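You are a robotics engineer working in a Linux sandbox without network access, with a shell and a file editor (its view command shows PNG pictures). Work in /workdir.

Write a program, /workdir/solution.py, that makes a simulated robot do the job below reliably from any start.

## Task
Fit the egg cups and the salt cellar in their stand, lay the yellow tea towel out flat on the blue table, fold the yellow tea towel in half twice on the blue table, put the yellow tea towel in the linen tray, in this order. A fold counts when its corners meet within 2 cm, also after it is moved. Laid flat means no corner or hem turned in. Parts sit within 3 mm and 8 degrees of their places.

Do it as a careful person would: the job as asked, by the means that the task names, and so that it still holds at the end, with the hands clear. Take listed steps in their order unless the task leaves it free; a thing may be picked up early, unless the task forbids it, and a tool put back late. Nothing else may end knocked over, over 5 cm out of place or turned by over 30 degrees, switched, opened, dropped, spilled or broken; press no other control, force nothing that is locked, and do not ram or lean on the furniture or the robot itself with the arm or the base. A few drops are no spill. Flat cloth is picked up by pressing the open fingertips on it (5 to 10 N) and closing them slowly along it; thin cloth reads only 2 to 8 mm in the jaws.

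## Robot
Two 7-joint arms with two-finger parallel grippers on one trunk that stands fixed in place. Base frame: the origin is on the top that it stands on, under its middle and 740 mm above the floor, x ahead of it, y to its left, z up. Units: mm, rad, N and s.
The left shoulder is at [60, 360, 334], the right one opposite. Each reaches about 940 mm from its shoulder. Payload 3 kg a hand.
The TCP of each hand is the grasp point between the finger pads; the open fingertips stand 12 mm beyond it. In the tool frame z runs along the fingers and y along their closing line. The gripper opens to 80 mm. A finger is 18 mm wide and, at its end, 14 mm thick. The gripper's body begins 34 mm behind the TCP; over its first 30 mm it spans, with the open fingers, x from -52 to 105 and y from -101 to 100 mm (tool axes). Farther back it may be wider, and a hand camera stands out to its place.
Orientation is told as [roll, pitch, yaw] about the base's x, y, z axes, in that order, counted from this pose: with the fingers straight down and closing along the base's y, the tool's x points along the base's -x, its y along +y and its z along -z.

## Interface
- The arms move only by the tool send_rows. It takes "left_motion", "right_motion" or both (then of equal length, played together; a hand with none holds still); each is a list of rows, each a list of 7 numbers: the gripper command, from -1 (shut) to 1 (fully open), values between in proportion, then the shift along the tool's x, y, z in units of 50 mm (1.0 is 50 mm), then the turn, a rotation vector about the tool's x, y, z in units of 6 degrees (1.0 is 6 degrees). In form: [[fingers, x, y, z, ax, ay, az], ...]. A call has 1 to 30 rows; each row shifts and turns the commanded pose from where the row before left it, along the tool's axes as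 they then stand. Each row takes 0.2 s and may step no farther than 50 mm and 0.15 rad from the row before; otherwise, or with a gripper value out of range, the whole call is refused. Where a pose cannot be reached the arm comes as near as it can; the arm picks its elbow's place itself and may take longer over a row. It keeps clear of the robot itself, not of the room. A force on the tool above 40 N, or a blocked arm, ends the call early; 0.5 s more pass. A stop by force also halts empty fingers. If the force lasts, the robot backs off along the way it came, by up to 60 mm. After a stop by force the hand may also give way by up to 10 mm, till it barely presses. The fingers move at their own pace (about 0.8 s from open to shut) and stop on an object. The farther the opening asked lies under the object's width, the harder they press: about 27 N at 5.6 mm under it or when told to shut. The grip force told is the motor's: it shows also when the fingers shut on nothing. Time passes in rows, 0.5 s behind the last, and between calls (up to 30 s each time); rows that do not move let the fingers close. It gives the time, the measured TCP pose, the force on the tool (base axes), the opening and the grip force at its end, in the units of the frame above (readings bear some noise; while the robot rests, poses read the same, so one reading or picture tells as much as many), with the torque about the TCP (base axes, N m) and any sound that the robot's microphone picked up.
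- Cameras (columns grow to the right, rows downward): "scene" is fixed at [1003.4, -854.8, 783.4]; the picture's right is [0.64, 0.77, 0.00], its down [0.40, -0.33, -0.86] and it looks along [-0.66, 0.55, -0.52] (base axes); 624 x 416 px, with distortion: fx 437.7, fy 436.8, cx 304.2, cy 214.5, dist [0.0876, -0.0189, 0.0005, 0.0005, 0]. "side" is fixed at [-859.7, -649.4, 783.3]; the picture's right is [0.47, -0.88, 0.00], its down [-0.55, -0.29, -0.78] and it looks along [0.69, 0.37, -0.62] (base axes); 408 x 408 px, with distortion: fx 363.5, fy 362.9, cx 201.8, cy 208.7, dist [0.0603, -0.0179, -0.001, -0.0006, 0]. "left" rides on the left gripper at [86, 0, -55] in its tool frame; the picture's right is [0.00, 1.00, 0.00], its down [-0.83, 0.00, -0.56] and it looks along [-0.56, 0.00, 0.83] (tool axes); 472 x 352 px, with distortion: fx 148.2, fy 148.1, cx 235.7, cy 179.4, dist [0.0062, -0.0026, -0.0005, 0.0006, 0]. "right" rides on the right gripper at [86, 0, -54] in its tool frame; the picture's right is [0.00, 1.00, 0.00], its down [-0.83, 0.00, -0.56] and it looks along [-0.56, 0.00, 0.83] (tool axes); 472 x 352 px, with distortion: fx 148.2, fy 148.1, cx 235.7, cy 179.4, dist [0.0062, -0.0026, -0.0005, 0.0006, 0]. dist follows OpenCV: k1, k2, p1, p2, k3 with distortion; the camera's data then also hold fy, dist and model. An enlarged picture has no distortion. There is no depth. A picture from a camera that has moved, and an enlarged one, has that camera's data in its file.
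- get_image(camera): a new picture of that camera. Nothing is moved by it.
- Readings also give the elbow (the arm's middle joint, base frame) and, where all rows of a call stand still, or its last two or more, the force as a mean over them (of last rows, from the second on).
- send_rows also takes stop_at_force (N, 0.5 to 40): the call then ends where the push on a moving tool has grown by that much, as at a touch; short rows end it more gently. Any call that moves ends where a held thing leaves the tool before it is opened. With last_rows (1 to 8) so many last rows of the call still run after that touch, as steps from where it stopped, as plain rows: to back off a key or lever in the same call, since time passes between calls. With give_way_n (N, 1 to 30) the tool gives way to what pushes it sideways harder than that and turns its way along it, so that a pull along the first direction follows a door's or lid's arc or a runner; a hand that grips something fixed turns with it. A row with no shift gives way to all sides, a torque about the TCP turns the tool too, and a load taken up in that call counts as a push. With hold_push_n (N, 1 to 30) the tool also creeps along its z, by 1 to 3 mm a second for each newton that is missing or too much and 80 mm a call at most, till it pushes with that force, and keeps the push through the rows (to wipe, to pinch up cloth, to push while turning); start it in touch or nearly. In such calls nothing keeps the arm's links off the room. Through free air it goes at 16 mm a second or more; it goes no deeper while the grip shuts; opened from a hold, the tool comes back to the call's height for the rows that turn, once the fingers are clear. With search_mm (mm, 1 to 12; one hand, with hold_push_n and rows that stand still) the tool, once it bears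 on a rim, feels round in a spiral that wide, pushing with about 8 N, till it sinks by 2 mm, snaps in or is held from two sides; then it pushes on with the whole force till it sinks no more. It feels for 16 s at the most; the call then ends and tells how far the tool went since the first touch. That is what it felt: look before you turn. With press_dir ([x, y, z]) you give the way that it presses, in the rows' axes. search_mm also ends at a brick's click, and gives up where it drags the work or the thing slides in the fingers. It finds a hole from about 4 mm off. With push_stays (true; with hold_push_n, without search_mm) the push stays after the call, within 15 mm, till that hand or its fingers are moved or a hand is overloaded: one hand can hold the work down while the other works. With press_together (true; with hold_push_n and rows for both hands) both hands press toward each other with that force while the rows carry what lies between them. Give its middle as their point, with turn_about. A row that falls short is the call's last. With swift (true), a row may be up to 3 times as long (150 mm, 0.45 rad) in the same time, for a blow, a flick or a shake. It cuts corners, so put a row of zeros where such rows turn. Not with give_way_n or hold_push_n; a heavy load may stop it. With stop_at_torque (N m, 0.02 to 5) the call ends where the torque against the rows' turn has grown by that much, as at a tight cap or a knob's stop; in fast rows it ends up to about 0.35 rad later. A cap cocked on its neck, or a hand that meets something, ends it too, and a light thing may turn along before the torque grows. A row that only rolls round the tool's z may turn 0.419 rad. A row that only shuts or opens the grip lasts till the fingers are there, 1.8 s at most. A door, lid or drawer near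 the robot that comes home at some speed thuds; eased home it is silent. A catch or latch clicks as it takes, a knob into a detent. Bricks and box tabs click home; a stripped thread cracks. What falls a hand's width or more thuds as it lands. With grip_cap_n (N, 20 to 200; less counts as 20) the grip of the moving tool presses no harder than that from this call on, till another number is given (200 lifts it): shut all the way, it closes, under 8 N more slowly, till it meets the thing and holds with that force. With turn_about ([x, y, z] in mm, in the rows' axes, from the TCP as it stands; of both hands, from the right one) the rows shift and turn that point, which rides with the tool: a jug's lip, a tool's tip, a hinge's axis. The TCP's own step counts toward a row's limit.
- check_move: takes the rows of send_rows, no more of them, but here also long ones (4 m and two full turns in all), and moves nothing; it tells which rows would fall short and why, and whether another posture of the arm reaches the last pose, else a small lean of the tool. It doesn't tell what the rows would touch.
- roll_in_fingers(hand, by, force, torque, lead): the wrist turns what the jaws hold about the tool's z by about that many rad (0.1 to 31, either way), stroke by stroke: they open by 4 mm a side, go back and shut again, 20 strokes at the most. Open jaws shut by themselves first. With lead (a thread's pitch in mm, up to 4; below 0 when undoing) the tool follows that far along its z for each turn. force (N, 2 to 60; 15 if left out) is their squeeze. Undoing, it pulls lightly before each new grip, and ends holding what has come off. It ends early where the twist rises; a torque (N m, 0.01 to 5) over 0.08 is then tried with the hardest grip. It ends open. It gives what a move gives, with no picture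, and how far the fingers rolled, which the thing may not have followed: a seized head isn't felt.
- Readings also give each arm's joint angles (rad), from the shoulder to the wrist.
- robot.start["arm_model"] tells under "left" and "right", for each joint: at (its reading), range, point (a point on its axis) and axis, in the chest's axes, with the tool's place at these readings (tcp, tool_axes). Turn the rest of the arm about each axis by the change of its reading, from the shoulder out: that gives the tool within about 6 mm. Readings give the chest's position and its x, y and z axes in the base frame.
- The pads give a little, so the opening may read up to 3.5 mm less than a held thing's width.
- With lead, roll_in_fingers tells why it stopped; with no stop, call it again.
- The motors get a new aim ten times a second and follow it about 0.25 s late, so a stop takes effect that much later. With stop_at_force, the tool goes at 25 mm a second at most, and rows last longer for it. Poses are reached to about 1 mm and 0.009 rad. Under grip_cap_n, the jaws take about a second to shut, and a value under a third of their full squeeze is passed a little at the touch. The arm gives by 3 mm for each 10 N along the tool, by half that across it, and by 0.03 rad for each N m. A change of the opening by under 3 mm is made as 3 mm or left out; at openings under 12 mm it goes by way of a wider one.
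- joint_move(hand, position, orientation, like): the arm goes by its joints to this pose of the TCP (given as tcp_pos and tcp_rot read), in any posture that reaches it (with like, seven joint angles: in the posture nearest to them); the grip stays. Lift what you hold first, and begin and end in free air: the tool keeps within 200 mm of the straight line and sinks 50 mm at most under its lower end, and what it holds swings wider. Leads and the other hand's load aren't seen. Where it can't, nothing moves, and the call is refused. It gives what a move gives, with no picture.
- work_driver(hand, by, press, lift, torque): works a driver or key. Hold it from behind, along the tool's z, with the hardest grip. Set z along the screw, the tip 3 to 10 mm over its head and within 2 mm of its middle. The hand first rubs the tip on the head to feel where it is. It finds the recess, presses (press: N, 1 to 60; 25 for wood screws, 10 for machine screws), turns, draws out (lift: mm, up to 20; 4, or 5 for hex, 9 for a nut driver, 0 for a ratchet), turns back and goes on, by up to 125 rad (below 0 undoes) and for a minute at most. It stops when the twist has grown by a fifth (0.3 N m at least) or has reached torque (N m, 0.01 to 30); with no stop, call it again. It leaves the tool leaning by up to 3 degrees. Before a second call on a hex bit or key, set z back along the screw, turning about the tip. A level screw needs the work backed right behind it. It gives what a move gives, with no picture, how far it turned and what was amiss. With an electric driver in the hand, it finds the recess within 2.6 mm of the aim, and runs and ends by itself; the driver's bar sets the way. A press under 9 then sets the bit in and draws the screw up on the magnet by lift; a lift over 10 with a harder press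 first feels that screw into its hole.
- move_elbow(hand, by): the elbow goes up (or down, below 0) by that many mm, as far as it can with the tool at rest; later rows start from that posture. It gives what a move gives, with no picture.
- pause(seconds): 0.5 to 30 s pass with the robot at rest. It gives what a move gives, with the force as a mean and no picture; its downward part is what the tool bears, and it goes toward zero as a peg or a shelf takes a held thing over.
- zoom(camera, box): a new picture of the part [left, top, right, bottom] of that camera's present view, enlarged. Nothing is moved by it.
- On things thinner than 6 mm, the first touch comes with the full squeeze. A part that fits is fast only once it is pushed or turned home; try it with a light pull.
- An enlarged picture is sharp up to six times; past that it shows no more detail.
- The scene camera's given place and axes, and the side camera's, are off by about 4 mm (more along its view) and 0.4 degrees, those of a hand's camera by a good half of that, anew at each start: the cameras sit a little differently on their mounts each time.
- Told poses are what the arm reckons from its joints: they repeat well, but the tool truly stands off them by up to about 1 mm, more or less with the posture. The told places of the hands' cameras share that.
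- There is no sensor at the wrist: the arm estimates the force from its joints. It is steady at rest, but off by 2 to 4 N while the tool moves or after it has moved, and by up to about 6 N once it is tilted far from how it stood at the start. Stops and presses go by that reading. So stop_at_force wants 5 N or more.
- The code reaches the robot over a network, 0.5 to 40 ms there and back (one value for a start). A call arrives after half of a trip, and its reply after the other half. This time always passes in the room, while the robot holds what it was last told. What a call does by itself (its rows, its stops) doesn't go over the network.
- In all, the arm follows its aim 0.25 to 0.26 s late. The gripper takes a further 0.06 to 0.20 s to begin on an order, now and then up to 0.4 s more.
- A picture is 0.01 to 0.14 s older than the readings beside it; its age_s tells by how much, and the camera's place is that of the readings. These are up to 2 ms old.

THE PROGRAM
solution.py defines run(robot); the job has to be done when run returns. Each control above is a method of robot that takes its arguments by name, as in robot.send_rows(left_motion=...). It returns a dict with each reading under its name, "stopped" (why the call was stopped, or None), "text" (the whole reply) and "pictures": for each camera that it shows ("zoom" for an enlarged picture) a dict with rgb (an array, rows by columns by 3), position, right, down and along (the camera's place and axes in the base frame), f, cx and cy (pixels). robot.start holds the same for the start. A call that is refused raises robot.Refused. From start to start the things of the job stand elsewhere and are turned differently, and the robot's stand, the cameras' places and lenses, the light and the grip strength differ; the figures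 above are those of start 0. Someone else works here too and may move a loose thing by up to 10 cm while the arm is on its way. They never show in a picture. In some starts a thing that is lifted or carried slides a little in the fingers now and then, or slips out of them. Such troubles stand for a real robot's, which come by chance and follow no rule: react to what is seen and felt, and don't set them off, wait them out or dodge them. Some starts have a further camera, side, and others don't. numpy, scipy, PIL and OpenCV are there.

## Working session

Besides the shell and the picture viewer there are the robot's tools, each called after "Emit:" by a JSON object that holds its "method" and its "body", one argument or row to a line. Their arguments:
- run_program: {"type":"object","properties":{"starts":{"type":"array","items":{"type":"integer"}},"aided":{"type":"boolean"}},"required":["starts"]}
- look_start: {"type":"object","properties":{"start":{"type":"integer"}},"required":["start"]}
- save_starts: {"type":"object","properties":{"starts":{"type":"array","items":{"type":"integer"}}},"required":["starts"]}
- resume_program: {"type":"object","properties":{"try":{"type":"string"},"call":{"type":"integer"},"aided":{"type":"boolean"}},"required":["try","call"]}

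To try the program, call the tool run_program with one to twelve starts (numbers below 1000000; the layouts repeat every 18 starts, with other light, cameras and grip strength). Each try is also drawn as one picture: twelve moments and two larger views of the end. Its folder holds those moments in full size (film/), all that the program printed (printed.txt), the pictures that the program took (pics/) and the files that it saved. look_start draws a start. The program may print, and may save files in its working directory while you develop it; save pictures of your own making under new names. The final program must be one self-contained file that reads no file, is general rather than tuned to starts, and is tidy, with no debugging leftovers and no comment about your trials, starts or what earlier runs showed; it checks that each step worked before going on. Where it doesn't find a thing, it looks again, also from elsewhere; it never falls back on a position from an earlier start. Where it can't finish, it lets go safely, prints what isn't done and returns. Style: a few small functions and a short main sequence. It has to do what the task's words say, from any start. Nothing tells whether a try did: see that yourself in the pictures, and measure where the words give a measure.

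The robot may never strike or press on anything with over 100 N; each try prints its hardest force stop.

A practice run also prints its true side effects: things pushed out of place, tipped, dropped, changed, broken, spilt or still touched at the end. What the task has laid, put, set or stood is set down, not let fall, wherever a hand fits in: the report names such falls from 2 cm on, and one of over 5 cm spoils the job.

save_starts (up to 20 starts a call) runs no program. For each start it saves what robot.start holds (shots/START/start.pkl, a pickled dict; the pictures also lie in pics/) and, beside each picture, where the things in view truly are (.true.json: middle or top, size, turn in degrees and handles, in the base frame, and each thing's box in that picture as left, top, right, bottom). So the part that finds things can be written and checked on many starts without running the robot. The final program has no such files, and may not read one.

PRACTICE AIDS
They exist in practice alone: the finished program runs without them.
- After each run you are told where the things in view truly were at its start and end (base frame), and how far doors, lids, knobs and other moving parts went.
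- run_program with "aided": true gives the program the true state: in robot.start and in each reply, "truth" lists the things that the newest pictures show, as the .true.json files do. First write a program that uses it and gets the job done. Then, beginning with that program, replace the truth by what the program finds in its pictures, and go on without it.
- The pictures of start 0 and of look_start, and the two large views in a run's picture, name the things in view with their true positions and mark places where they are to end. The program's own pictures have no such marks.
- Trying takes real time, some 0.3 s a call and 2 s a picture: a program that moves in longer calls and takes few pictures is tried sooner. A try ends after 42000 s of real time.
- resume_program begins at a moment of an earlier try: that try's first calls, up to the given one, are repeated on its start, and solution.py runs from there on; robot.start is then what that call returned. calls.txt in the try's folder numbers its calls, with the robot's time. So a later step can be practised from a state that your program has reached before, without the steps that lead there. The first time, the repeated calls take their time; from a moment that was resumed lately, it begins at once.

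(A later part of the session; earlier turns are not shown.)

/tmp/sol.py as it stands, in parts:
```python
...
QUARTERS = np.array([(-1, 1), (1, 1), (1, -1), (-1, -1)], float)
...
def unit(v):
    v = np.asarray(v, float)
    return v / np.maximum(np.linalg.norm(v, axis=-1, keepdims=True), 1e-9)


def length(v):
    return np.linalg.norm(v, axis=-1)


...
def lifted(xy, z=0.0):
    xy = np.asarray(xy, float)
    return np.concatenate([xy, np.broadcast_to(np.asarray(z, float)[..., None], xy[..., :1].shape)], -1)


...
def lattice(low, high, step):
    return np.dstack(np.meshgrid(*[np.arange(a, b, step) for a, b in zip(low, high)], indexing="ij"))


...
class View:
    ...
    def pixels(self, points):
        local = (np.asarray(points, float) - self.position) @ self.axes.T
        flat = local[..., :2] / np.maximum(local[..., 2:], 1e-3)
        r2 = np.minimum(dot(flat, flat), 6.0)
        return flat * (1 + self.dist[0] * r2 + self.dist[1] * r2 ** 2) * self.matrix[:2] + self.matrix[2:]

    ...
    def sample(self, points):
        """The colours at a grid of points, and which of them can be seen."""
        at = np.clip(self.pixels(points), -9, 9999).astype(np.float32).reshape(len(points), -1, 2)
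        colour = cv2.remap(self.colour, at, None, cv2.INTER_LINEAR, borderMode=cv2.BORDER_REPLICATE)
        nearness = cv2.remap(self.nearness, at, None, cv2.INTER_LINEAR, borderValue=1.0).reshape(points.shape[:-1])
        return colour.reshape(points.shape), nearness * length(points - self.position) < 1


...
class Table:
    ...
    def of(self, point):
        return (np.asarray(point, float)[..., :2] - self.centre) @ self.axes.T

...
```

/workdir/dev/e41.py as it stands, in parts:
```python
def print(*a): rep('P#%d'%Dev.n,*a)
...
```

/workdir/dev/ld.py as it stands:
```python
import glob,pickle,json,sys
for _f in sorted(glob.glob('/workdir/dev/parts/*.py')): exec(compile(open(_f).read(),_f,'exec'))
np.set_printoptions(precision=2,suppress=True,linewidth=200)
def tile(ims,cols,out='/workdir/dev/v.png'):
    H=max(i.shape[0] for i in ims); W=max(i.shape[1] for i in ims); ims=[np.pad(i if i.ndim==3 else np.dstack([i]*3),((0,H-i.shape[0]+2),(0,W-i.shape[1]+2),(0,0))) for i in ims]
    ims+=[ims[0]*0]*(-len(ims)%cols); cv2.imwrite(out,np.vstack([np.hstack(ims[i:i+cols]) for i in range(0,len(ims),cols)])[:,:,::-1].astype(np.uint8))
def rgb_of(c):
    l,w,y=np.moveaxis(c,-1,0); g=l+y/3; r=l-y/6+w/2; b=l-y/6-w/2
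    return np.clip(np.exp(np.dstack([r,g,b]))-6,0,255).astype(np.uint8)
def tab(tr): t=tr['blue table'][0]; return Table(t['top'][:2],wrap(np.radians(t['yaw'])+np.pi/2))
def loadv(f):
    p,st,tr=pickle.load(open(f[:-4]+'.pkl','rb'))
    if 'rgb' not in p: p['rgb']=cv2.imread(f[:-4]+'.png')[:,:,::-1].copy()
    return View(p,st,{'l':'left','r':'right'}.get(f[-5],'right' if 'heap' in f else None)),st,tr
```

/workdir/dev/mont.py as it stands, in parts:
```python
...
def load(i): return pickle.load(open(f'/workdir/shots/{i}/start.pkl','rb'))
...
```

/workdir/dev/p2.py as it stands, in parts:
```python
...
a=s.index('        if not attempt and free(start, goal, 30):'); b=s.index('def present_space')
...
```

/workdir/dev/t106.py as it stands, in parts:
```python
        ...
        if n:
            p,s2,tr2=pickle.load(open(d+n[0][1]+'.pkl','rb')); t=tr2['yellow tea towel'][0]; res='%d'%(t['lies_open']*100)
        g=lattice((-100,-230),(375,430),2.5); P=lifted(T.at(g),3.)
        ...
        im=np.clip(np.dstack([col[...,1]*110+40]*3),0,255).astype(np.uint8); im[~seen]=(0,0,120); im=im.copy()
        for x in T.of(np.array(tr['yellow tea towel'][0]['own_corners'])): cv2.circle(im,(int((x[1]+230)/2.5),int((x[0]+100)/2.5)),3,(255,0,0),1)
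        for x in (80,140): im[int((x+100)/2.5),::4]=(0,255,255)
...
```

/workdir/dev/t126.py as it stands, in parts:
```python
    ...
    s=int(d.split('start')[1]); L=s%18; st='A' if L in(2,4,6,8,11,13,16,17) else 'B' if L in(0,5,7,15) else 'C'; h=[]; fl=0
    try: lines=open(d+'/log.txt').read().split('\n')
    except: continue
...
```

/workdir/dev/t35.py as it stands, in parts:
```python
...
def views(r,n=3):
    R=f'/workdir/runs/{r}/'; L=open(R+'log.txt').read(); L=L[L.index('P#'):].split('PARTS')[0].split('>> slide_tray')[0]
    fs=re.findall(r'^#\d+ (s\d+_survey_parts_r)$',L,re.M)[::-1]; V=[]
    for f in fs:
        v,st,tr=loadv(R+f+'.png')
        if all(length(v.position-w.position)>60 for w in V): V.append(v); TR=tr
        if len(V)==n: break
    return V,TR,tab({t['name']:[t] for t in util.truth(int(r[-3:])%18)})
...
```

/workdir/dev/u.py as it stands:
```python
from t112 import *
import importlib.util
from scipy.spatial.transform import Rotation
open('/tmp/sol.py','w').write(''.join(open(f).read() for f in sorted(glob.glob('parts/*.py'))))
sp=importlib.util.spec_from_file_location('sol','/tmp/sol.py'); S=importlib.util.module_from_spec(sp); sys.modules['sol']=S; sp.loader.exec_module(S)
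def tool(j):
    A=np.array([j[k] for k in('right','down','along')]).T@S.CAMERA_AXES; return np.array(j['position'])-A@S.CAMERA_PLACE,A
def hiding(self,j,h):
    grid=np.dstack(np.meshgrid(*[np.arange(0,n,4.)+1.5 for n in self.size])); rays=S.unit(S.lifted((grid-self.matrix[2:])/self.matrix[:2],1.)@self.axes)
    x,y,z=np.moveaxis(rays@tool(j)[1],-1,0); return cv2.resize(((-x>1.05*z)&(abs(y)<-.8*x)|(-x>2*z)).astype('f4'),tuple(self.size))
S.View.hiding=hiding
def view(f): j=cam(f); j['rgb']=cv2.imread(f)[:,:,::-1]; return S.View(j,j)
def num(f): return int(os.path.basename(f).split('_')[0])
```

```bash
cd /workdir/dev; cat > t129.py <<'EOF'
from ld import *
import os
rows=[]
for f in sorted(glob.glob('../runs/0[789]*/s*_flat_s.png')):
    v,st,tr=loadv(f); T=tab(tr); c=np.array(tr['yellow tea towel'][0]['own_corners']); t=np.c_[T.of(c),c[:,2]]
    k=[np.argmax(t[:,:2]@q) for q in QUARTERS]; t=t[k]; c=c[k]
    s=int(f.split('start')[1].split('/')[0]); L=s%18; stn='A' if L in(2,4,6,8,11,13,16,17) else 'B' if L in(0,5,7,15) else 'C'
    seen=v.sample(c[:,None])[1][:,0]
    rows.append((t[2,2],f,stn,t,seen,np.r_[T.of(v.position),v.position[2]],v,c))
rows.sort(key=lambda r:-r[0])
for r in rows: print(r[1][8:21],r[2],r[3][:,2].round().astype(int),r[4].astype(int),r[5].round())
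ims=[]
for r in rows[:24]+rows[-12:]:
    v=r[6]; u=v.pixels(r[7][2]*[1,1,0]).round().astype(int); im=np.pad(rgb_of(v.colour),((60,60),(60,60),(0,0)))[u[1]+25:u[1]+85,u[0]+15:u[0]+105]
    im=cv2.resize(im,None,fx=2.4,fy=2.4,interpolation=cv2.INTER_CUBIC); cv2.putText(im,'%s %d'%(r[2],r[0]),(2,14),0,.5,(255,0,0),1); ims.append(im)
tile(ims,6)
EOF
python3 t129.py | awk 'NR<=30 || NR%6==0'
```

```text
079_start195/ B [ 1  5 16  9] [1 1 1 0] [1069.  -47. 1387.]
087_start210/ C [11  1 14  7] [1 1 1 0] [ -419. -1114.   961.]
088_start205/ B [ 1  1 13  7] [0 1 0 1] [ -373. -1275.   844.]
079_start197/ A [13  8 12  1] [0 1 1 1] [1029.  259. 1348.]
099_start284/ C [ 9  9 12 10] [0 0 1 0] [ -256. -1007.  1083.]
087_start221/ B [14  1 11 14] [1 1 1 1] [-393. -929. 1081.]
095_start261/ C [ 1  3 11  1] [1 1 1 0] [ -344. -1246.   804.]
077_start186/ A [10  6 10 12] [1 1 1 1] [ -121. -1322.   860.]
088_start212/ C [ 8  6 10  1] [1 0 0 1] [ -150. -1178.   948.]
099_start282/ C [ 1  2 10  2] [1 1 1 1] [1064. -168.  955.]
095_start234/ B [5 1 9 9] [1 1 1 1] [1098.    6.  785.]
077_start183/ C [9 1 8 9] [0 0 1 1] [-238. -875. 1155.]
087_start206/ A [ 7 11  8 15] [1 1 1 1] [1098. -357.  798.]
087_start202/ A [8 1 7 4] [1 1 1 1] [  -26. -1188.   872.]
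087_start213/ B [16  1  7 13] [1 1 1 1] [1099. -235.  876.]
099_start285/ B [6 1 7 3] [1 1 1 0] [ 750.  -91. 1210.]
088_start204/ A [9 1 6 1] [1 1 1 1] [1211.  -80. 1337.]
088_start220/ A [1 1 6 4] [1 1 1 1] [ 762. -760.  925.]
077_start185/ B [12  1  5 13] [1 0 0 1] [ -276. -1115.   968.]
077_start185/ B [ 3 10  5  2] [1 0 0 1] [ -276. -1115.   968.]
087_start210/ C [17 13  5 11] [1 1 1 0] [ -419. -1114.   961.]
093_start251/ A [1 7 5 2] [1 1 1 1] [1010. -484. 1422.]
095_start262/ C [3 1 5 1] [1 0 0 1] [ -104. -1173.   924.]
077_start182/ A [16  2  4 16] [1 1 1 1] [961.  82. 971.]
087_start212/ C [ 5 11  4  1] [1 0 0 1] [ -150. -1178.   948.]
088_start227/ A [1 1 4 6] [0 0 1 1] [ 624.  236. 1202.]
093_start242/ A [6 3 3 7] [1 1 1 1] [ 882. -740. 1002.]
095_start257/ B [1 1 3 1] [1 0 1 1] [-307. -898. 1139.]
077_start187/ B [ 1  1  2 16] [1 1 1 0] [ 786.  -55. 1203.]
079_start199/ C [19  1  2  7] [1 0 1 0] [-397. -867. 1160.]
077_start182/ A [17  1  1 15] [1 1 1 1] [961.  82. 971.]
077_start190/ C [9 6 1 1] [1 1 1 0] [ -401. -1184.   792.]
079_start196/ A [1 5 1 8] [1 1 1 1] [  173. -1251.  1354.]
087_start207/ C [14  1  1  2] [1 0 1 1] [ -248. -1369.  1282.]
088_start218/ A [ 3 14  1  5] [1 1 1 1] [ 746. -330. 1186.]
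093_start234/ B [10  8  1  4] [1 1 1 1] [1098.    6.  785.]
093_start247/ A [1 7 1 6] [1 1 1 1] [1137.  380. 1123.]
095_start255/ C [1 1 1 1] [1 1 1 0] [ -342. -1190.   798.]
098_start288/ B [ 1 13  1  1] [0 0 1 1] [1115. -660.  819.]
```

```bash
cd /workdir/dev; cat > t128.py <<'EOF'
from ld import *
ims=[]
for f in sorted(glob.glob('../runs/099_start284/s*.pkl'),key=lambda f:int(f.split('/s')[-1].split('_')[0])):
    p,st,tr=pickle.load(open(f,'rb')); t=tr['egg cup stand'][0]
    s=str({k:v for k,v in t.items() if k not in('box','name','size')})[:120]
    if s!=globals().get('last'): print(f.split('/')[-1],st['t'],s)
    last=s
for n in('s03_refit_stand_l','s04_refit_stand_l'): ims.append(cv2.imread('../runs/099_start284/%s.png'%n)[:,:,::-1])
tile(ims,2,'v2.png')
EOF
python3 t128.py; sed -n 40,80p ../runs/099_start284/rep.txt
```

```text
s01_survey_parts_r.pkl 9.7 {'centre': [163.0, -253.0, 8.0], 'yaw': -125.0, 'tilt': 0, 'foot_top_z': [0.0, 16.0]}
s04_refit_stand_l.pkl 58.1 {'centre': [192.0, -186.0, 8.0], 'yaw': -123.0, 'tilt': 0, 'foot_top_z': [0.0, 16.0]}
ironed G29 x[0,3,8,13] y[0,-5,-2,-19] z[1,4,6,18] [373,213,7]
down G23 x[0,3,8,17] y[0,-5,-3,-14] z[1,2,3,7] [1,2,4]
pat G29 x[0,3,8,12] y[0,-5,-2,-20] z[1,4,6,18] [372,213,7]
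sv#393 A0.24
drawn G36 x[0,13,11,29] y[0,0,-5,-21] z[-29,-28,-28,-22] [401,208,-27]
bent G43 x[0,23,-1,-11] y[0,-19,-4,2] z[-67,-63,-54,-48] [384,205,-58]
after G42 x[0,-19,-31,-16] y[0,22,24,21] z[-68,-68,-54,-51] [395,204,-60]
sv#425 A0.18
back G40 x[0,17,-12,2] y[0,-21,5,1] z[-64,-61,-51,-48] [395,200,-56]
tray #450 [-1,99,89]
sv#456 A0.19 [175,191,173,190] m5
DR G40 x[0,18,-12,2] y[0,-20,5,1] z[-64,-61,-51,-48] [[180,225],[182,50]]
ptak l4.0/43
grips 4.0 7.6
LD G82 x[0,-8,2,-34] y[0,-76,-37,-74] z[6,6,6,15]
intray [180,238,182,250] m9 curl[3,4,7,10] [-128,-92] [133,106]
CHECK G82 x[0,-8,2,-34] y[0,-76,-37,-74] z[6,6,6,15]
the folds have not held
down G80 x[0,-4,5,-30] y[0,-76,-37,-73] z[6,6,6,22] [-1,0,8]
Lpat G81 x[0,-3,5,-27] y[0,-77,-37,-75] z[6,6,6,17] [65,1,9]
EXC #501 Done() ['run', 'put_towel_away', 'put_towel_away', 'check_folds']
```

View /workdir/dev/v.png

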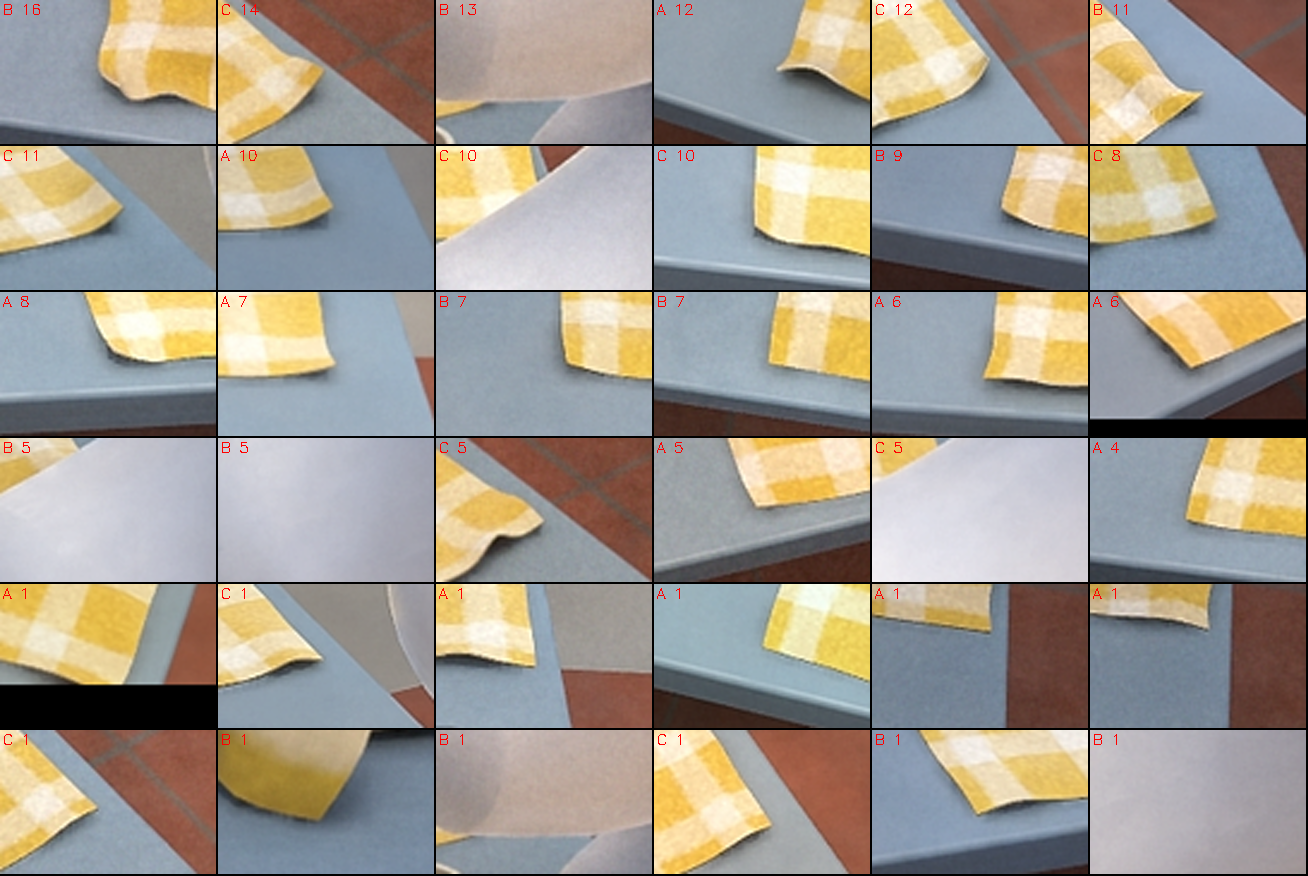

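View /workdir/dev/v2.png

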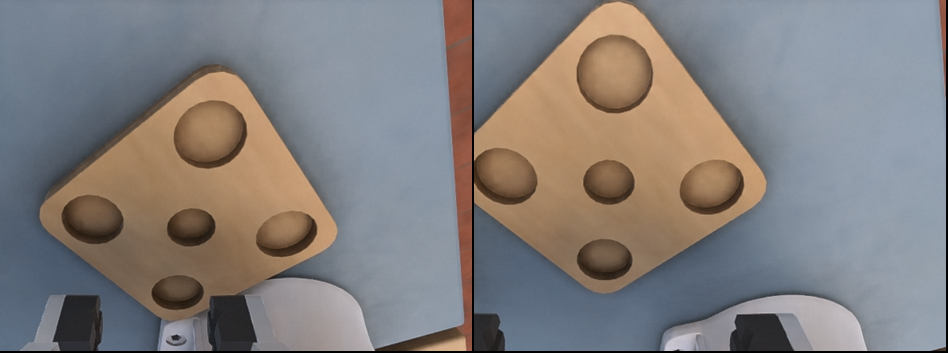

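```bash
cd /workdir/dev; cat > t130.py <<'EOF'
from ld import *
import re
for d in sorted(glob.glob('../runs/0[6-9]*_start*')):
    try: L=open(d+'/log.txt').read().split('\n')
    except: continue
    idx=[i for i,l in enumerate(L) if re.search(r'send_rows.* 2[789]\.\d .*w0\.0/',l) and i<400]
    if not idx: continue
    fs=sorted(glob.glob(d+'/s*.pkl'),key=lambda f:int(f.split('/s')[-1].split('_')[0]))
    pos=[]
    for f in fs[:25]:
        tr=pickle.load(open(f,'rb'))[2]
        if 'egg cup stand' in tr:
            t=tr['egg cup stand'][0]; q=t['centre'][:2]+[t['yaw']]
            if not pos or length(np.subtract(q,pos[-1])[:2])>3: pos.append(q)
    P=[np.array(re.search(r'\[([^\]]*)\]',L[i]).group(1).split(),float) for i in idx]
    mv=[(round(float(length((b-a)[:2]))),re.search(r'F\[[^\]]*\]',L[j]).group(0)) for a,b,i,j in zip(P,P[1:],idx,idx[1:]) if j==i+1 and length((b-a)[:2])>5]
    if len(pos)>1: print(d[8:],int(d.split('start')[1])%18,mv,[(round(float(length(np.subtract(b,a)[:2]))),b[2]-a[2]) for a,b in zip(pos,pos[1:])])
EOF
python3 t130.py; cat t121.py | head -20; ls ../runs/099_start284 | grep -v '^s[0-9]'; ls ../runs/099_start284/film
```

```text
065_start171 9 [(26, 'F[-3,-3,6]')] [(25, -2.0)]
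065_start174 12 [(33, 'F[-2,-3,5]')] [(33, 2.0)]
065_start176 14 [(41, 'F[-7,-3,7]')] [(125, -1.0)]
065_start177 15 [(41, 'F[-2,1,5]')] [(40, 1.0)]
077_start180 0 [(41, 'F[-4,-1,4]')] [(41, -2.0), (11, -1.0)]
077_start181 1 [(40, 'F[-5,-5,6]')] [(41, 0.0)]
077_start185 5 [(18, 'F[-5,-1,10]')] [(19, 0.0)]
077_start187 7 [(7, 'F[-3,-2,8]')] [(7, 0.0)]
077_start189 9 [(25, 'F[-2,0,4]')] [(25, 0.0)]
077_start190 10 [(40, 'F[-5,-3,6]')] [(40, 0.0)]
079_start192 12 [(39, 'F[-3,0,6]')] [(38, 0.0)]
079_start194 14 [(39, 'F[-4,-2,6]')] [(40, 4.0)]
079_start195 15 [(42, 'F[-1,1,7]')] [(40, 1.0)]
079_start198 0 [(40, 'F[-8,-3,8]')] [(41, 0.0)]
079_start199 1 [(42, 'F[0,-4,7]')] [(31, 7.0)]
079_start201 3 [(40, 'F[-5,0,6]')] [(40, 0.0)]
079_start203 5 [(19, 'F[0,-2,7]')] [(19, 0.0)]
079_start208 10 [(41, 'F[-3,-3,7]')] [(42, -5.0)]
087_start205 7 [(9, 'F[-2,0,6]')] [(97, -2.0)]
087_start207 9 [(27, 'F[-2,1,8]')] [(26, 0.0)]
087_start210 12 [(34, 'F[-4,-1,6]')] [(34, 0.0)]
087_start212 14 [(42, 'F[-1,-1,8]')] [(41, -10.0)]
087_start213 15 [(41, 'F[-3,2,8]')] [(41, 1.0)]
087_start217 1 [(41, 'F[0,-2,8]')] [(42, 0.0)]
087_start219 3 [(41, 'F[-6,-3,6]')] [(42, 0.0)]
087_start221 5 [(20, 'F[-2,0,6]')] [(22, 6.0)]
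088_start205 7 [(9, 'F[-2,-1,6]')] [(9, 0.0)]
088_start212 14 [(41, 'F[-1,-4,5]')] [(41, -10.0)]
088_start216 0 [(41, 'F[-2,0,5]')] [(39, 1.0)]
088_start226 10 [(42, 'F[-1,0,7]')] [(42, 0.0)]
088_start231 15 [(42, 'F[-4,1,8]')] [(41, 1.0)]
088_start235 1 [(40, 'F[-3,-3,4]')] [(43, 6.0)]
093_start234 0 [(41, 'F[-3,-2,7]')] [(30, 5.0)]
093_start237 3 [(41, 'F[-4,0,5]')] [(41, 0.0)]
093_start239 5 [(21, 'F[-1,1,6]')] [(21, 0.0)]
093_start243 9 [(27, 'F[-2,-1,7]')] [(27, 1.0)]
093_start246 12 [(32, 'F[-3,-2,9]')] [(25, -6.0)]
093_start253 1 [(43, 'F[0,-2,2]'), (7, 'F[3,-2,8]')] [(39, 6.0)]
094_start192 12 [(39, 'F[-2,0,6]')] [(39, 2.0)]
094_start212 14 [(41, 'F[-2,-2,4]')] [(40, 1.0)]
094_start234 0 [(40, 'F[-2,-3,8]'), (29, 'F[4,-1,10]')] [(114, 0.0), (20, 8.0)]
094_start253 1 [(41, 'F[-3,-2,8]')] [(39, -3.0)]
094_start257 5 [(17, 'F[-2,-4,7]')] [(18, 0.0), (4, 1.0)]
094_start261 9 [(23, 'F[-2,-3,6]')] [(22, 4.0)]
095_start234 0 [(42, 'F[0,-3,6]')] [(36, 0.0)]
095_start248 14 [(41, 'F[-2,-3,5]')] [(41, 8.0)]
095_start255 3 [(41, 'F[-1,-2,5]')] [(42, 2.0)]
095_start257 5 [(19, 'F[0,0,8]')] [(19, 0.0)]
095_start261 9 [(22, 'F[-4,0,7]')] [(19, -2.0)]
095_start262 10 [(42, 'F[-3,-2,8]')] [(45, 14.0)]
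095_start267 15 [(39, 'F[-4,0,4]'), (22, 'F[1,3,8]')] [(132, 0.0), (20, -1.0)]
095_start271 1 [(43, 'F[-1,-1,6]')] [(45, 5.0)]
099_start205 7 [(8, 'F[-3,-2,5]')] [(9, 0.0)]
099_start279 9 [(26, 'F[-1,0,6]')] [(27, 1.0)]
099_start282 12 [(36, 'F[-4,-2,5]')] [(31, -5.0)]
099_start284 14 [(41, 'F[0,-3,9]')] [(73, 2.0)]
099_start285 15 [(42, 'F[-3,3,6]')] [(41, 0.0)]
099_start288 0 [(40, 'F[-3,-1,7]')] [(40, 0.0)]
099_start293 5 [(17, 'F[-3,-1,6]')] [(20, 8.0)]
099_start295 7 [(9, 'F[-5,-2,8]')] [(9, 0.0)]
from u import *
for d in sorted(glob.glob('../runs/09[467]_start*')):
    s=int(d.split('start')[1])
    if frame(s)[1]==0: continue
    fs=sorted(glob.glob(d+'/pics/*_zoom.png'),key=num); T=S.Table(*frame(s)); out=[]
    c,a,pl=S.STAND.find([view(fs[0])],lambda g,_: S.length(g-[200,-270])<130); c0=c
    for i,f in enumerate(fs[:9]):
        t=tool(cam(f))[0]
        if abs(t[2]-108)<3 and abs(tool(cam(fs[i+1]))[0][2]-135)<4:
            c1,a1,_=S.STAND.fit([view(f)],c,a); t2=tool(cam(fs[i+1]))[0]; c2,a2,_=S.STAND.fit([view(fs[i+1])],c1+(t2-t)[:2],a1)
            H=lambda c,a: S.length(S.holes_of((c,a),S.CUP)-[60,-360]).min()
            print(s,'L%d'%(s%18),c1.round(),'%.0f'%np.degrees(a1),'finger',(t2-t)[:2].round(),'stand',(c2-c1).round(),'turn %.0f'%np.degrees(a2-a1),'hole %.0f -> %.0f'%(H(c1,a1),H(c2,a2))); break
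    else: print(s,'L%d'%(s%18),c.round(),'no ease, hole %.0f'%S.length(S.holes_of((c,a),S.CUP)-[60,-360]).min())
calls.txt
film
film.png
log.txt
pics
printed.txt
rep.txt
solution.py
00_0s.png
01_34s.png
02_81s.png
03_114s.png
04_144s.png
05_204s.png
06_256s.png
07_354s.png
08_452s.png
09_561s.png
10_785s.png
11_857s.png
```

```bash
cd /workdir/dev; cat > t131.py <<'EOF'
import glob,re
R=[]
for d in sorted(glob.glob('../runs/08[7-9]_start*')+glob.glob('../runs/09[0-59]_start*')):
    s=int(d.split('start')[1]); L=s%18; st='A' if L in(2,4,6,8,11,13,16,17) else 'B' if L in(0,5,7,15) else 'C'
    try: lines=open(d+'/rep.txt').read().split('\n')
    except: continue
    z=f1=f2=None
    for l in lines:
        if l.startswith('F#'): z=l.split()[1][1:]+' '+l.split()[2]
        if l.startswith('FOLD1'): f1=l[6:]; f2=None
        if l.startswith('F2') and not f2: f2=l[3:]; R.append([int(f2.split()[0][1:]),st,d[8:11],s,z,f1,f2,''])
        if l.startswith('LD') and R: R[-1][-1]='| '+l[3:]
R.sort(key=lambda r:-max(r[0],int(r[-1].split()[1][1:]) if r[-1] else 0))
for r in R: print(*r[1:])
EOF
python3 t131.py
```

```text
A 095 263 [4,1,1,7] off[3,5,2,2] [3,7] G358 x[0,-2,-44,-43] y[0,-2,353,349] z[-5,-3,1,7] 
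C 099 284 [9,9,12,10] off[4,6,13,9] [14,29] G38 x[0,3,8,7] y[0,-6,-3,-33] z[1,4,5,17] | G82 x[0,-8,2,-34] y[0,-76,-37,-74] z[6,6,6,15]
C 087 219 [16,1,1,16] off[9,1,1,7] [16,19] G57 x[0,47,20,44] y[0,-33,-3,-21] z[1,1,1,9] 
C 087 207 [14,1,1,2] off[5,3,4,4] [5,14] G33 x[0,0,-18,3] y[0,20,20,-3] z[1,1,2,12] | G50 x[0,45,42,5] y[0,18,27,-1] z[6,6,8,11]
C 087 212 [20,4,1,17] off[11,3,7,12] [5,11] G27 x[0,1,-10,6] y[0,7,6,-10] z[2,5,16,26] | G44 x[0,44,11,35] y[0,3,1,8] z[6,6,7,10]
A 087 204 [12,1,1,8] off[7,6,10,6] [6,12] G26 x[0,8,4,17] y[0,-7,0,-18] z[1,7,7,9] | G43 x[0,38,33,3] y[0,20,21,-1] z[6,6,8,10]
A 087 202 [8,1,7,4] off[1,3,4,7] [9,11] G24 x[0,12,1,-5] y[0,1,7,9] z[1,2,3,17] | G42 x[0,42,6,34] y[0,-2,-2,0] z[6,6,8,12]
C 099 282 [1,2,10,2] off[3,6,6,5] [7,14] G38 x[0,-1,16,6] y[0,7,-13,4] z[1,1,29,30] | G17 x[0,8,8,8] y[0,1,1,4] z[6,6,8,21]
B 088 205 [1,1,13,7] off[7,6,5,4] [7,10] G23 x[0,0,1,-8] y[0,-7,-8,-12] z[1,5,7,19] | G33 x[0,2,3,-4] y[0,5,21,25] z[6,9,10,26]
C 088 212 [8,6,10,1] off[4,5,10,3] [10,20] G22 x[0,5,1,-6] y[0,-9,-6,-14] z[1,9,9,17] | G30 x[0,1,0,-5] y[0,16,4,25] z[6,12,16,22]
C 095 261 [1,3,11,1] off[4,9,5,5] [5,12] G21 x[0,-3,1,-6] y[0,14,6,15] z[1,2,3,15] | G26 x[0,18,7,17] y[0,14,-1,14] z[6,7,8,19]
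C 087 210 [17,13,5,11] off[11,8,5,7] [13,18] G21 x[0,2,2,-9] y[0,-1,-1,-2] z[1,8,10,20] | G25 x[0,11,7,8] y[0,12,3,16] z[6,13,13,23]
C 095 255 [1,1,1,1] off[1,2,2,1] [2,5] G11 x[0,2,6,6] y[0,-1,-4,-6] z[2,3,4,9] | G24 x[0,0,2,7] y[0,1,18,23] z[7,8,9,9]
A 088 204 [9,1,6,1] off[6,1,6,4] [3,3] G23 x[0,2,6,-16] y[0,-2,-5,-3] z[7,9,9,14] | G10 x[0,5,1,3] y[0,4,-1,6] z[11,13,14,19]
A 088 229 [1,4,1,1] off[7,7,7,3] [12,14] G21 x[0,-4,4,0] y[0,12,5,-8] z[3,5,5,8] | G23 x[0,6,-1,-16] y[0,13,3,7] z[7,9,9,11]
B 088 231 [1,1,1,3] off[1,5,3,3] [2,7] G20 x[0,2,5,11] y[0,2,-11,-13] z[1,2,10,12] | G9 x[0,2,-1,-6] y[0,-2,1,-1] z[6,8,10,11]
B 099 205 [1,7,1,4] off[8,7,1,1] [10,19] G11 x[0,1,-5,1] y[0,-8,-3,1] z[1,5,10,10] | G20 x[0,0,-13,6] y[0,3,12,7] z[6,8,12,13]
A 088 215 [1,1,1,3] off[3,4,5,1] [4,7] G19 x[0,4,-2,5] y[0,-3,-16,-10] z[1,2,11,12] 
B 088 216 [1,1,1,4] off[2,4,2,3] [3,3] G19 x[0,2,10,6] y[0,-1,-13,-16] z[4,5,7,14] | G12 x[0,2,2,-1] y[0,-2,8,8] z[8,10,11,17]
A 088 227 [1,1,4,6] off[3,4,2,5] [7,13] G17 x[0,1,8,1] y[0,8,-3,-3] z[1,3,4,16] | G19 x[0,6,8,6] y[0,-2,10,10] z[6,8,10,21]
B 093 234 [1,1,1,6] off[1,4,6,8] [6,7] G13 x[0,1,-2,-8] y[0,-4,-4,-9] z[1,3,6,7] | G19 x[0,3,-7,2] y[0,3,13,18] z[6,8,12,12]
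B 093 239 [16,1,1,4] off[9,3,5,3] [3,20] G15 x[0,1,-7,1] y[0,-5,-7,-4] z[1,12,12,14] | G19 x[0,2,-2,-1] y[0,13,15,6] z[6,17,17,19]
A 088 218 [3,14,1,5] off[2,9,3,1] [2,15] G18 x[0,1,5,0] y[0,2,-10,-12] z[1,2,6,13] | G13 x[0,1,2,-1] y[0,-1,9,10] z[6,8,9,14]
C 099 279 [1,1,1,1] off[3,3,3,3] [9,11] G18 x[0,3,5,0] y[0,-9,-5,-17] z[3,4,7,9] | G12 x[0,4,8,-4] y[0,1,5,7] z[6,8,9,11]
B 099 288 [4,1,1,1] off[4,2,1,2] [2,4] G18 x[0,1,14,9] y[0,0,-8,-6] z[1,3,9,10] | G9 x[0,2,2,0] y[0,-2,4,6] z[7,9,10,12]
A 093 236 [1,1,1,1] off[4,4,7,7] [9,10] G17 x[0,0,-8,5] y[0,9,15,11] z[1,2,4,4] | G14 x[0,10,11,12] y[0,-1,3,5] z[6,7,9,10]
A 093 247 [1,7,1,6] off[1,3,2,1] [3,16] G7 x[0,1,1,-2] y[0,-3,1,-2] z[1,3,4,7] | G17 x[0,3,10,6] y[0,2,13,14] z[6,7,9,11]
C 095 248 [1,11,1,1] off[2,10,2,5] [5,12] G17 x[0,9,0,6] y[0,-8,4,-9] z[2,3,5,13] | G7 x[0,3,2,1] y[0,-1,-2,-4] z[6,8,9,12]
C 095 271 [1,7,1,8] off[11,9,8,4] [9,16] G15 x[0,3,3,-3] y[0,-3,-8,-13] z[1,2,2,9] | G17 x[0,2,8,-8] y[0,4,4,6] z[6,7,8,11]
C 088 226 [1,1,1,1] off[2,5,3,8] [5,6] G16 x[0,5,7,13] y[0,4,-6,-7] z[1,2,7,8] | G9 x[0,4,3,-4] y[0,-3,3,-1] z[7,9,10,12]
A 093 250 [1,1,1,1] off[4,2,8,2] [5,7] G13 x[0,0,3,-5] y[0,6,12,9] z[1,2,4,6] | G16 x[0,9,13,9] y[0,1,7,12] z[6,7,8,11]
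B 099 295 [12,1,2,1] off[5,2,2,2] [6,13] G16 x[0,-1,11,6] y[0,-5,-6,-6] z[3,10,13,14] 
B 095 234 [5,1,9,9] off[3,5,5,7] [10,12] G15 x[0,-1,11,1] y[0,11,1,8] z[1,5,7,14] | G15 x[0,10,10,5] y[0,0,6,6] z[6,9,13,19]
A 095 258 [8,1,1,15] off[4,3,3,7] [7,15] G15 x[0,1,6,6] y[0,-8,-12,2] z[1,4,7,7] | G14 x[0,1,-7,7] y[0,3,6,7] z[6,10,12,12]
A 087 206 [7,11,8,15] off[4,3,7,2] [13,20] G14 x[0,2,8,0] y[0,-5,-3,-12] z[1,2,3,9] | G13 x[0,4,5,-6] y[0,3,2,7] z[6,7,8,14]
C 088 235 [10,1,1,1] off[3,5,4,2] [5,8] G13 x[0,5,1,2] y[0,-9,-8,4] z[2,6,7,8] | G14 x[0,3,4,1] y[0,0,11,12] z[6,9,11,13]
A 093 247 [12,13,1,5] off[7,5,4,1] [8,10] G14 x[0,4,5,-5] y[0,-3,-5,-11] z[4,6,11,11] 
A 093 251 [1,7,5,2] off[1,7,2,2] [2,16] G14 x[0,-1,5,1] y[0,4,-2,-5] z[1,2,4,13] | G11 x[0,6,8,2] y[0,0,7,6] z[6,7,8,15]
C 093 253 [1,1,1,1] off[3,7,1,6] [3,7] G14 x[0,1,6,-7] y[0,4,1,6] z[1,2,3,6] 
A 095 254 [1,2,1,1] off[2,5,5,2] [9,10] G13 x[0,1,5,-6] y[0,10,3,9] z[1,2,4,8] | G14 x[0,10,12,10] y[0,-4,4,8] z[6,7,9,12]
A 087 209 [18,4,1,18] off[11,2,4,11] [6,20] G10 x[0,4,2,-4] y[0,0,-4,-5] z[1,4,4,8] | G13 x[0,4,7,1] y[0,3,7,12] z[6,7,9,11]
C 093 246 [1,1,1,1] off[5,4,12,6] [8,9] G13 x[0,4,-2,2] y[0,-6,-8,-1] z[1,3,11,11] | G13 x[0,1,-9,4] y[0,3,-1,-1] z[6,7,12,13]
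A 095 263 [1,2,1,6] off[3,2,3,5] [6,10] G13 x[0,10,0,0] y[0,-2,6,2] z[1,2,3,8] 
B 087 213 [16,1,7,13] off[14,3,4,5] [9,11] G12 x[0,0,10,5] y[0,6,-1,2] z[1,3,5,6] | G11 x[0,7,6,2] y[0,0,1,2] z[6,11,12,17]
B 087 221 [14,1,11,14] off[5,7,1,6] [9,11] G8 x[0,0,7,4] y[0,4,3,-1] z[1,3,3,8] | G12 x[0,6,7,-4] y[0,1,4,2] z[6,8,9,15]
A 088 220 [1,1,6,4] off[4,2,2,3] [3,8] G12 x[0,2,5,-2] y[0,1,-9,-8] z[1,3,4,9] | G10 x[0,2,2,-2] y[0,-2,4,4] z[6,8,10,15]
C 093 237 [5,1,1,1] off[7,5,7,3] [9,10] G12 x[0,0,6,-5] y[0,8,6,8] z[1,4,4,8] | G11 x[0,7,8,4] y[0,-3,5,6] z[6,9,10,15]
A 093 242 [6,3,3,7] off[2,3,6,6] [4,9] G9 x[0,4,3,-1] y[0,-1,-1,-6] z[1,2,5,8] | G12 x[0,3,0,-6] y[0,-2,4,4] z[6,8,10,12]
C 093 243 [11,1,2,1] off[6,3,3,4] [6,13] G12 x[0,0,3,-1] y[0,-4,-6,-7] z[1,4,5,11] | G8 x[0,1,1,0] y[0,1,-1,-3] z[6,11,13,14]
B 095 257 [1,1,3,1] off[7,3,3,4] [7,9] G9 x[0,1,5,-3] y[0,6,4,3] z[1,3,3,8] | G12 x[0,6,9,-1] y[0,-1,7,5] z[6,8,10,14]
A 095 260 [1,1,1,16] off[2,4,3,5] [3,3] G12 x[0,0,5,-6] y[0,-3,-8,-7] z[1,3,3,7] | G10 x[0,4,4,0] y[0,1,8,9] z[6,8,9,11]
C 095 262 [3,1,5,1] off[4,7,1,6] [6,7] G9 x[0,6,2,5] y[0,-1,5,-1] z[3,5,6,10] | G12 x[0,6,8,-4] y[0,-2,4,2] z[7,10,14,16]
C 087 210 [11,1,14,7] off[5,3,7,3] [11,12] G11 x[0,4,7,4] y[0,-1,3,-7] z[1,3,5,8] 
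B 093 234 [10,8,1,4] off[3,1,2,4] [9,11] G11 x[0,1,6,-2] y[0,-2,-2,-5] z[1,4,6,11] 
C 093 253 [1,1,1,1] off[3,5,5,3] [6,9] G10 x[0,2,8,2] y[0,6,-1,4] z[1,2,4,5] 
B 099 285 [6,1,7,3] off[7,8,1,4] [4,4] G10 x[0,3,9,4] y[0,-1,-1,0] z[3,4,6,9] | G10 x[0,3,6,4] y[0,0,2,5] z[10,12,12,18]
B 099 293 [1,1,1,1] off[1,1,3,4] [2,4] G9 x[0,-1,6,1] y[0,0,-4,-4] z[1,3,3,6] | G8 x[0,4,5,-1] y[0,0,4,4] z[6,8,9,11]
```

```bash
cd /workdir/dev; cat > t132.py <<'EOF'
from ld import *
import time
def relief(views,centre,heights,ch,sig):
    grid=lattice(centre-60,centre+60,0.6); costs=[]
    for z in heights:
        a,b=(v.sample(lifted(grid,z))[0] for v in views); d=(a-b)*ch
        d=d-cv2.GaussianBlur(d,(0,0),12); d=cv2.GaussianBlur(d,(0,0),1.0)
        costs.append(cv2.GaussianBlur(abs(d).sum(-1),(0,0),sig))
    return grid,heights[np.argmin(costs,0)],np.array(costs)
ims=[]
for d in sorted(glob.glob('../runs/099_start*')):
    fs=sorted(glob.glob(d+'/s*_stereo_l.png'))
    if len(fs)<2: continue
    vs=[loadv(f) for f in fs]; c=np.array(vs[0][2]['yellow tea towel'][0]['own_corners']); top=c[c[:,2].argmax()]; views=[v[0] for v in vs]
    t=time.time(); g,H,C=relief(views,top[:2],np.arange(0,36,1.),np.float32([1,.5,.5]),6)
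    print(d[-3:],np.sort(c[:,2]),H[100,100],H[85:115,85:115].max(),[v.position.round() for v in views],views[0].matrix[0],round(time.time()-t,2))
    ims+=[rgb_of(v.sample(lifted(g,10.))[0]) for v in views]+[cv2.applyColorMap((H*7).astype(np.uint8),cv2.COLORMAP_JET)[:,:,::-1]]
tile(ims,6)
EOF
python3 t132.py
```

```text
205 [ 6.  8. 12. 13.] 4.0 35.0 [array([507., 186., 405.]), array([586., 110., 404.])] 679.6 0.35
279 [ 6.  8.  9. 11.] 2.0 3.0 [array([495., 243., 404.]), array([575., 166., 404.])] 666.7 0.35
282 [ 6.  6.  8. 21.] 28.0 35.0 [array([505., 252., 404.]), array([584., 174., 405.])] 693.3 0.35
284 [ 6.  6.  6. 15.] 11.0 18.0 [array([510., 251., 404.]), array([589., 174., 404.])] 642.1 0.34
285 [10. 12. 12. 18.] 34.0 35.0 [array([505., 179., 404.]), array([583., 101., 403.])] 684.2 0.35
288 [ 7.  9. 10. 12.] 8.0 35.0 [array([512., 189., 404.]), array([590., 111., 404.])] 679.6 0.34
293 [ 6.  8.  9. 11.] 32.0 35.0 [array([509., 186., 405.]), array([588., 109., 405.])] 675.3 0.34
```

View /workdir/dev/v.png

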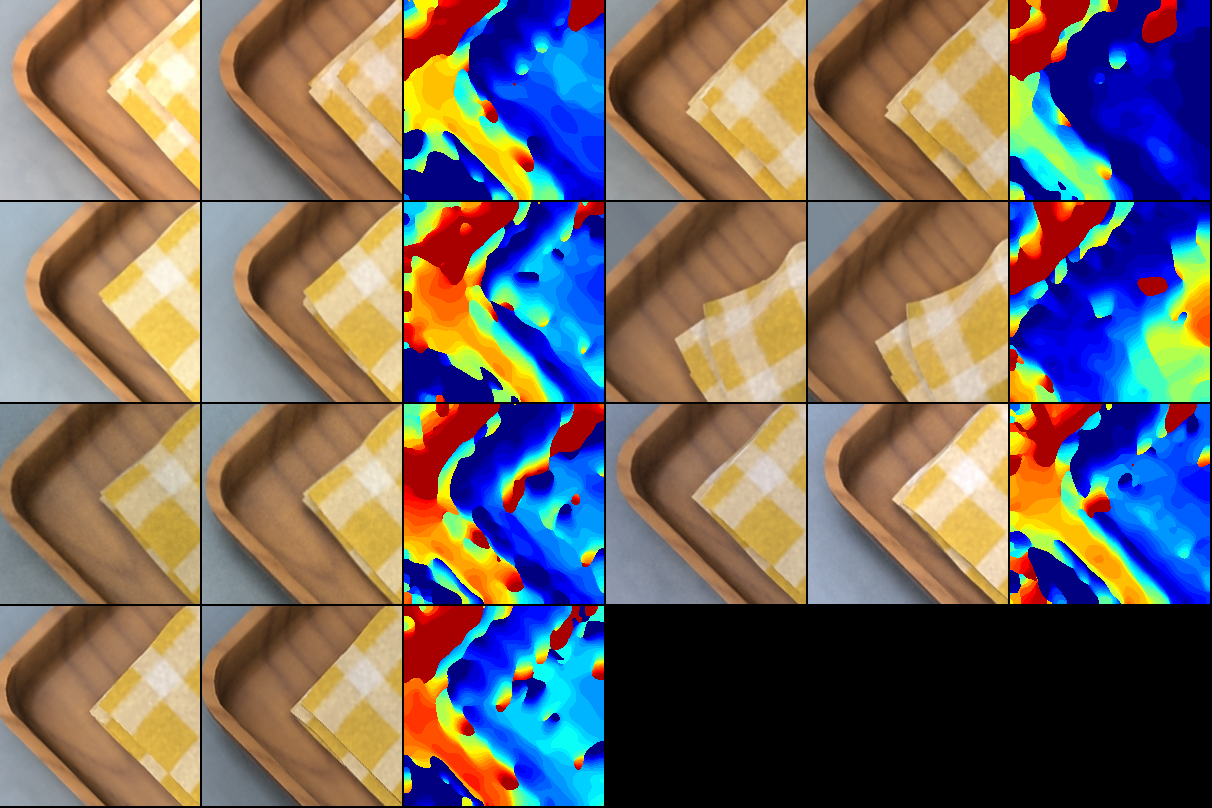

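```bash
cd /workdir/dev; cat > t133.py <<'EOF'
from ld import *
def parallax(views,point,z,half,ch=2):
    grid=lifted(lattice(point-half-14,point+half+14,0.5),z)
    before,after=(v.sample(grid)[0][...,ch].copy() for v in views)
    match=cv2.matchTemplate(after,before[28:-28,28:-28],cv2.TM_CCOEFF_NORMED)
    return np.array(ndimage.center_of_mass(np.maximum(0,match-match.max()+.02)))/2-14,match.max()
def height(views,tip,inward,z,half,ch):
    (a,qa),(b,qb)=parallax(views,tip+2*inward,z,half,ch),parallax(views,tip+65*inward,z,25,ch)
    base=(views[0].position-views[1].position)[:2]
    return (a-b)@base/(base@base)*views[0].position[2],qa,qb
if __name__=='__main__':
  for d in sorted(glob.glob('../runs/099_start*')):
    fs=sorted(glob.glob(d+'/s*_stereo_l.png'))
    if len(fs)<2: continue
    vs=[loadv(f) for f in fs]; tw=vs[0][2]['yellow tea towel'][0]; c=np.array(tw['own_corners']); top=c[c[:,2].argmax()]; views=[v[0] for v in vs]
    T=tab(vs[0][2]); inward=unit(np.array([-1.,1]))@T.axes
    print(d[-3:],np.sort(c[:,2]),*[np.array(height(views,top[:2],inward,10.,h,ch)) for h,ch in((7,2),(10,2),(7,1),(7,0))])
EOF
python3 t133.py
```

```text
205 [ 6.  8. 12. 13.] [-2.96  0.95  0.99] [-2.61  0.97  0.99] [-0.18  0.98  0.99] [1.23 0.92 0.99]
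279 [ 6.  8.  9. 11.] [2.33 0.99 1.  ] [2.74 0.99 1.  ] [2.19 0.99 1.  ] [1.21 0.95 1.  ]
282 [ 6.  6.  8. 21.] [10.47  0.98  1.  ] [11.2   0.96  1.  ] [9.77 0.95 1.  ] [-3.65  0.86  0.99]
284 [ 6.  6.  6. 15.] [-20.65   0.99   0.99] [-21.01   0.98   0.99] [-21.41   0.91   0.99] [-19.75   0.94   0.97]
285 [10. 12. 12. 18.] [4.25 0.97 0.99] [2.94 0.98 0.99] [5.45 0.95 1.  ] [0.23 0.95 0.99]
288 [ 7.  9. 10. 12.] [2.51 0.99 1.  ] [2.48 0.99 1.  ] [2.51 0.98 1.  ] [0.15 0.94 0.99]
293 [ 6.  8.  9. 11.] [1.36 0.99 1.  ] [1.41 0.99 1.  ] [1.11 0.98 1.  ] [-0.06  0.95  1.  ]
```

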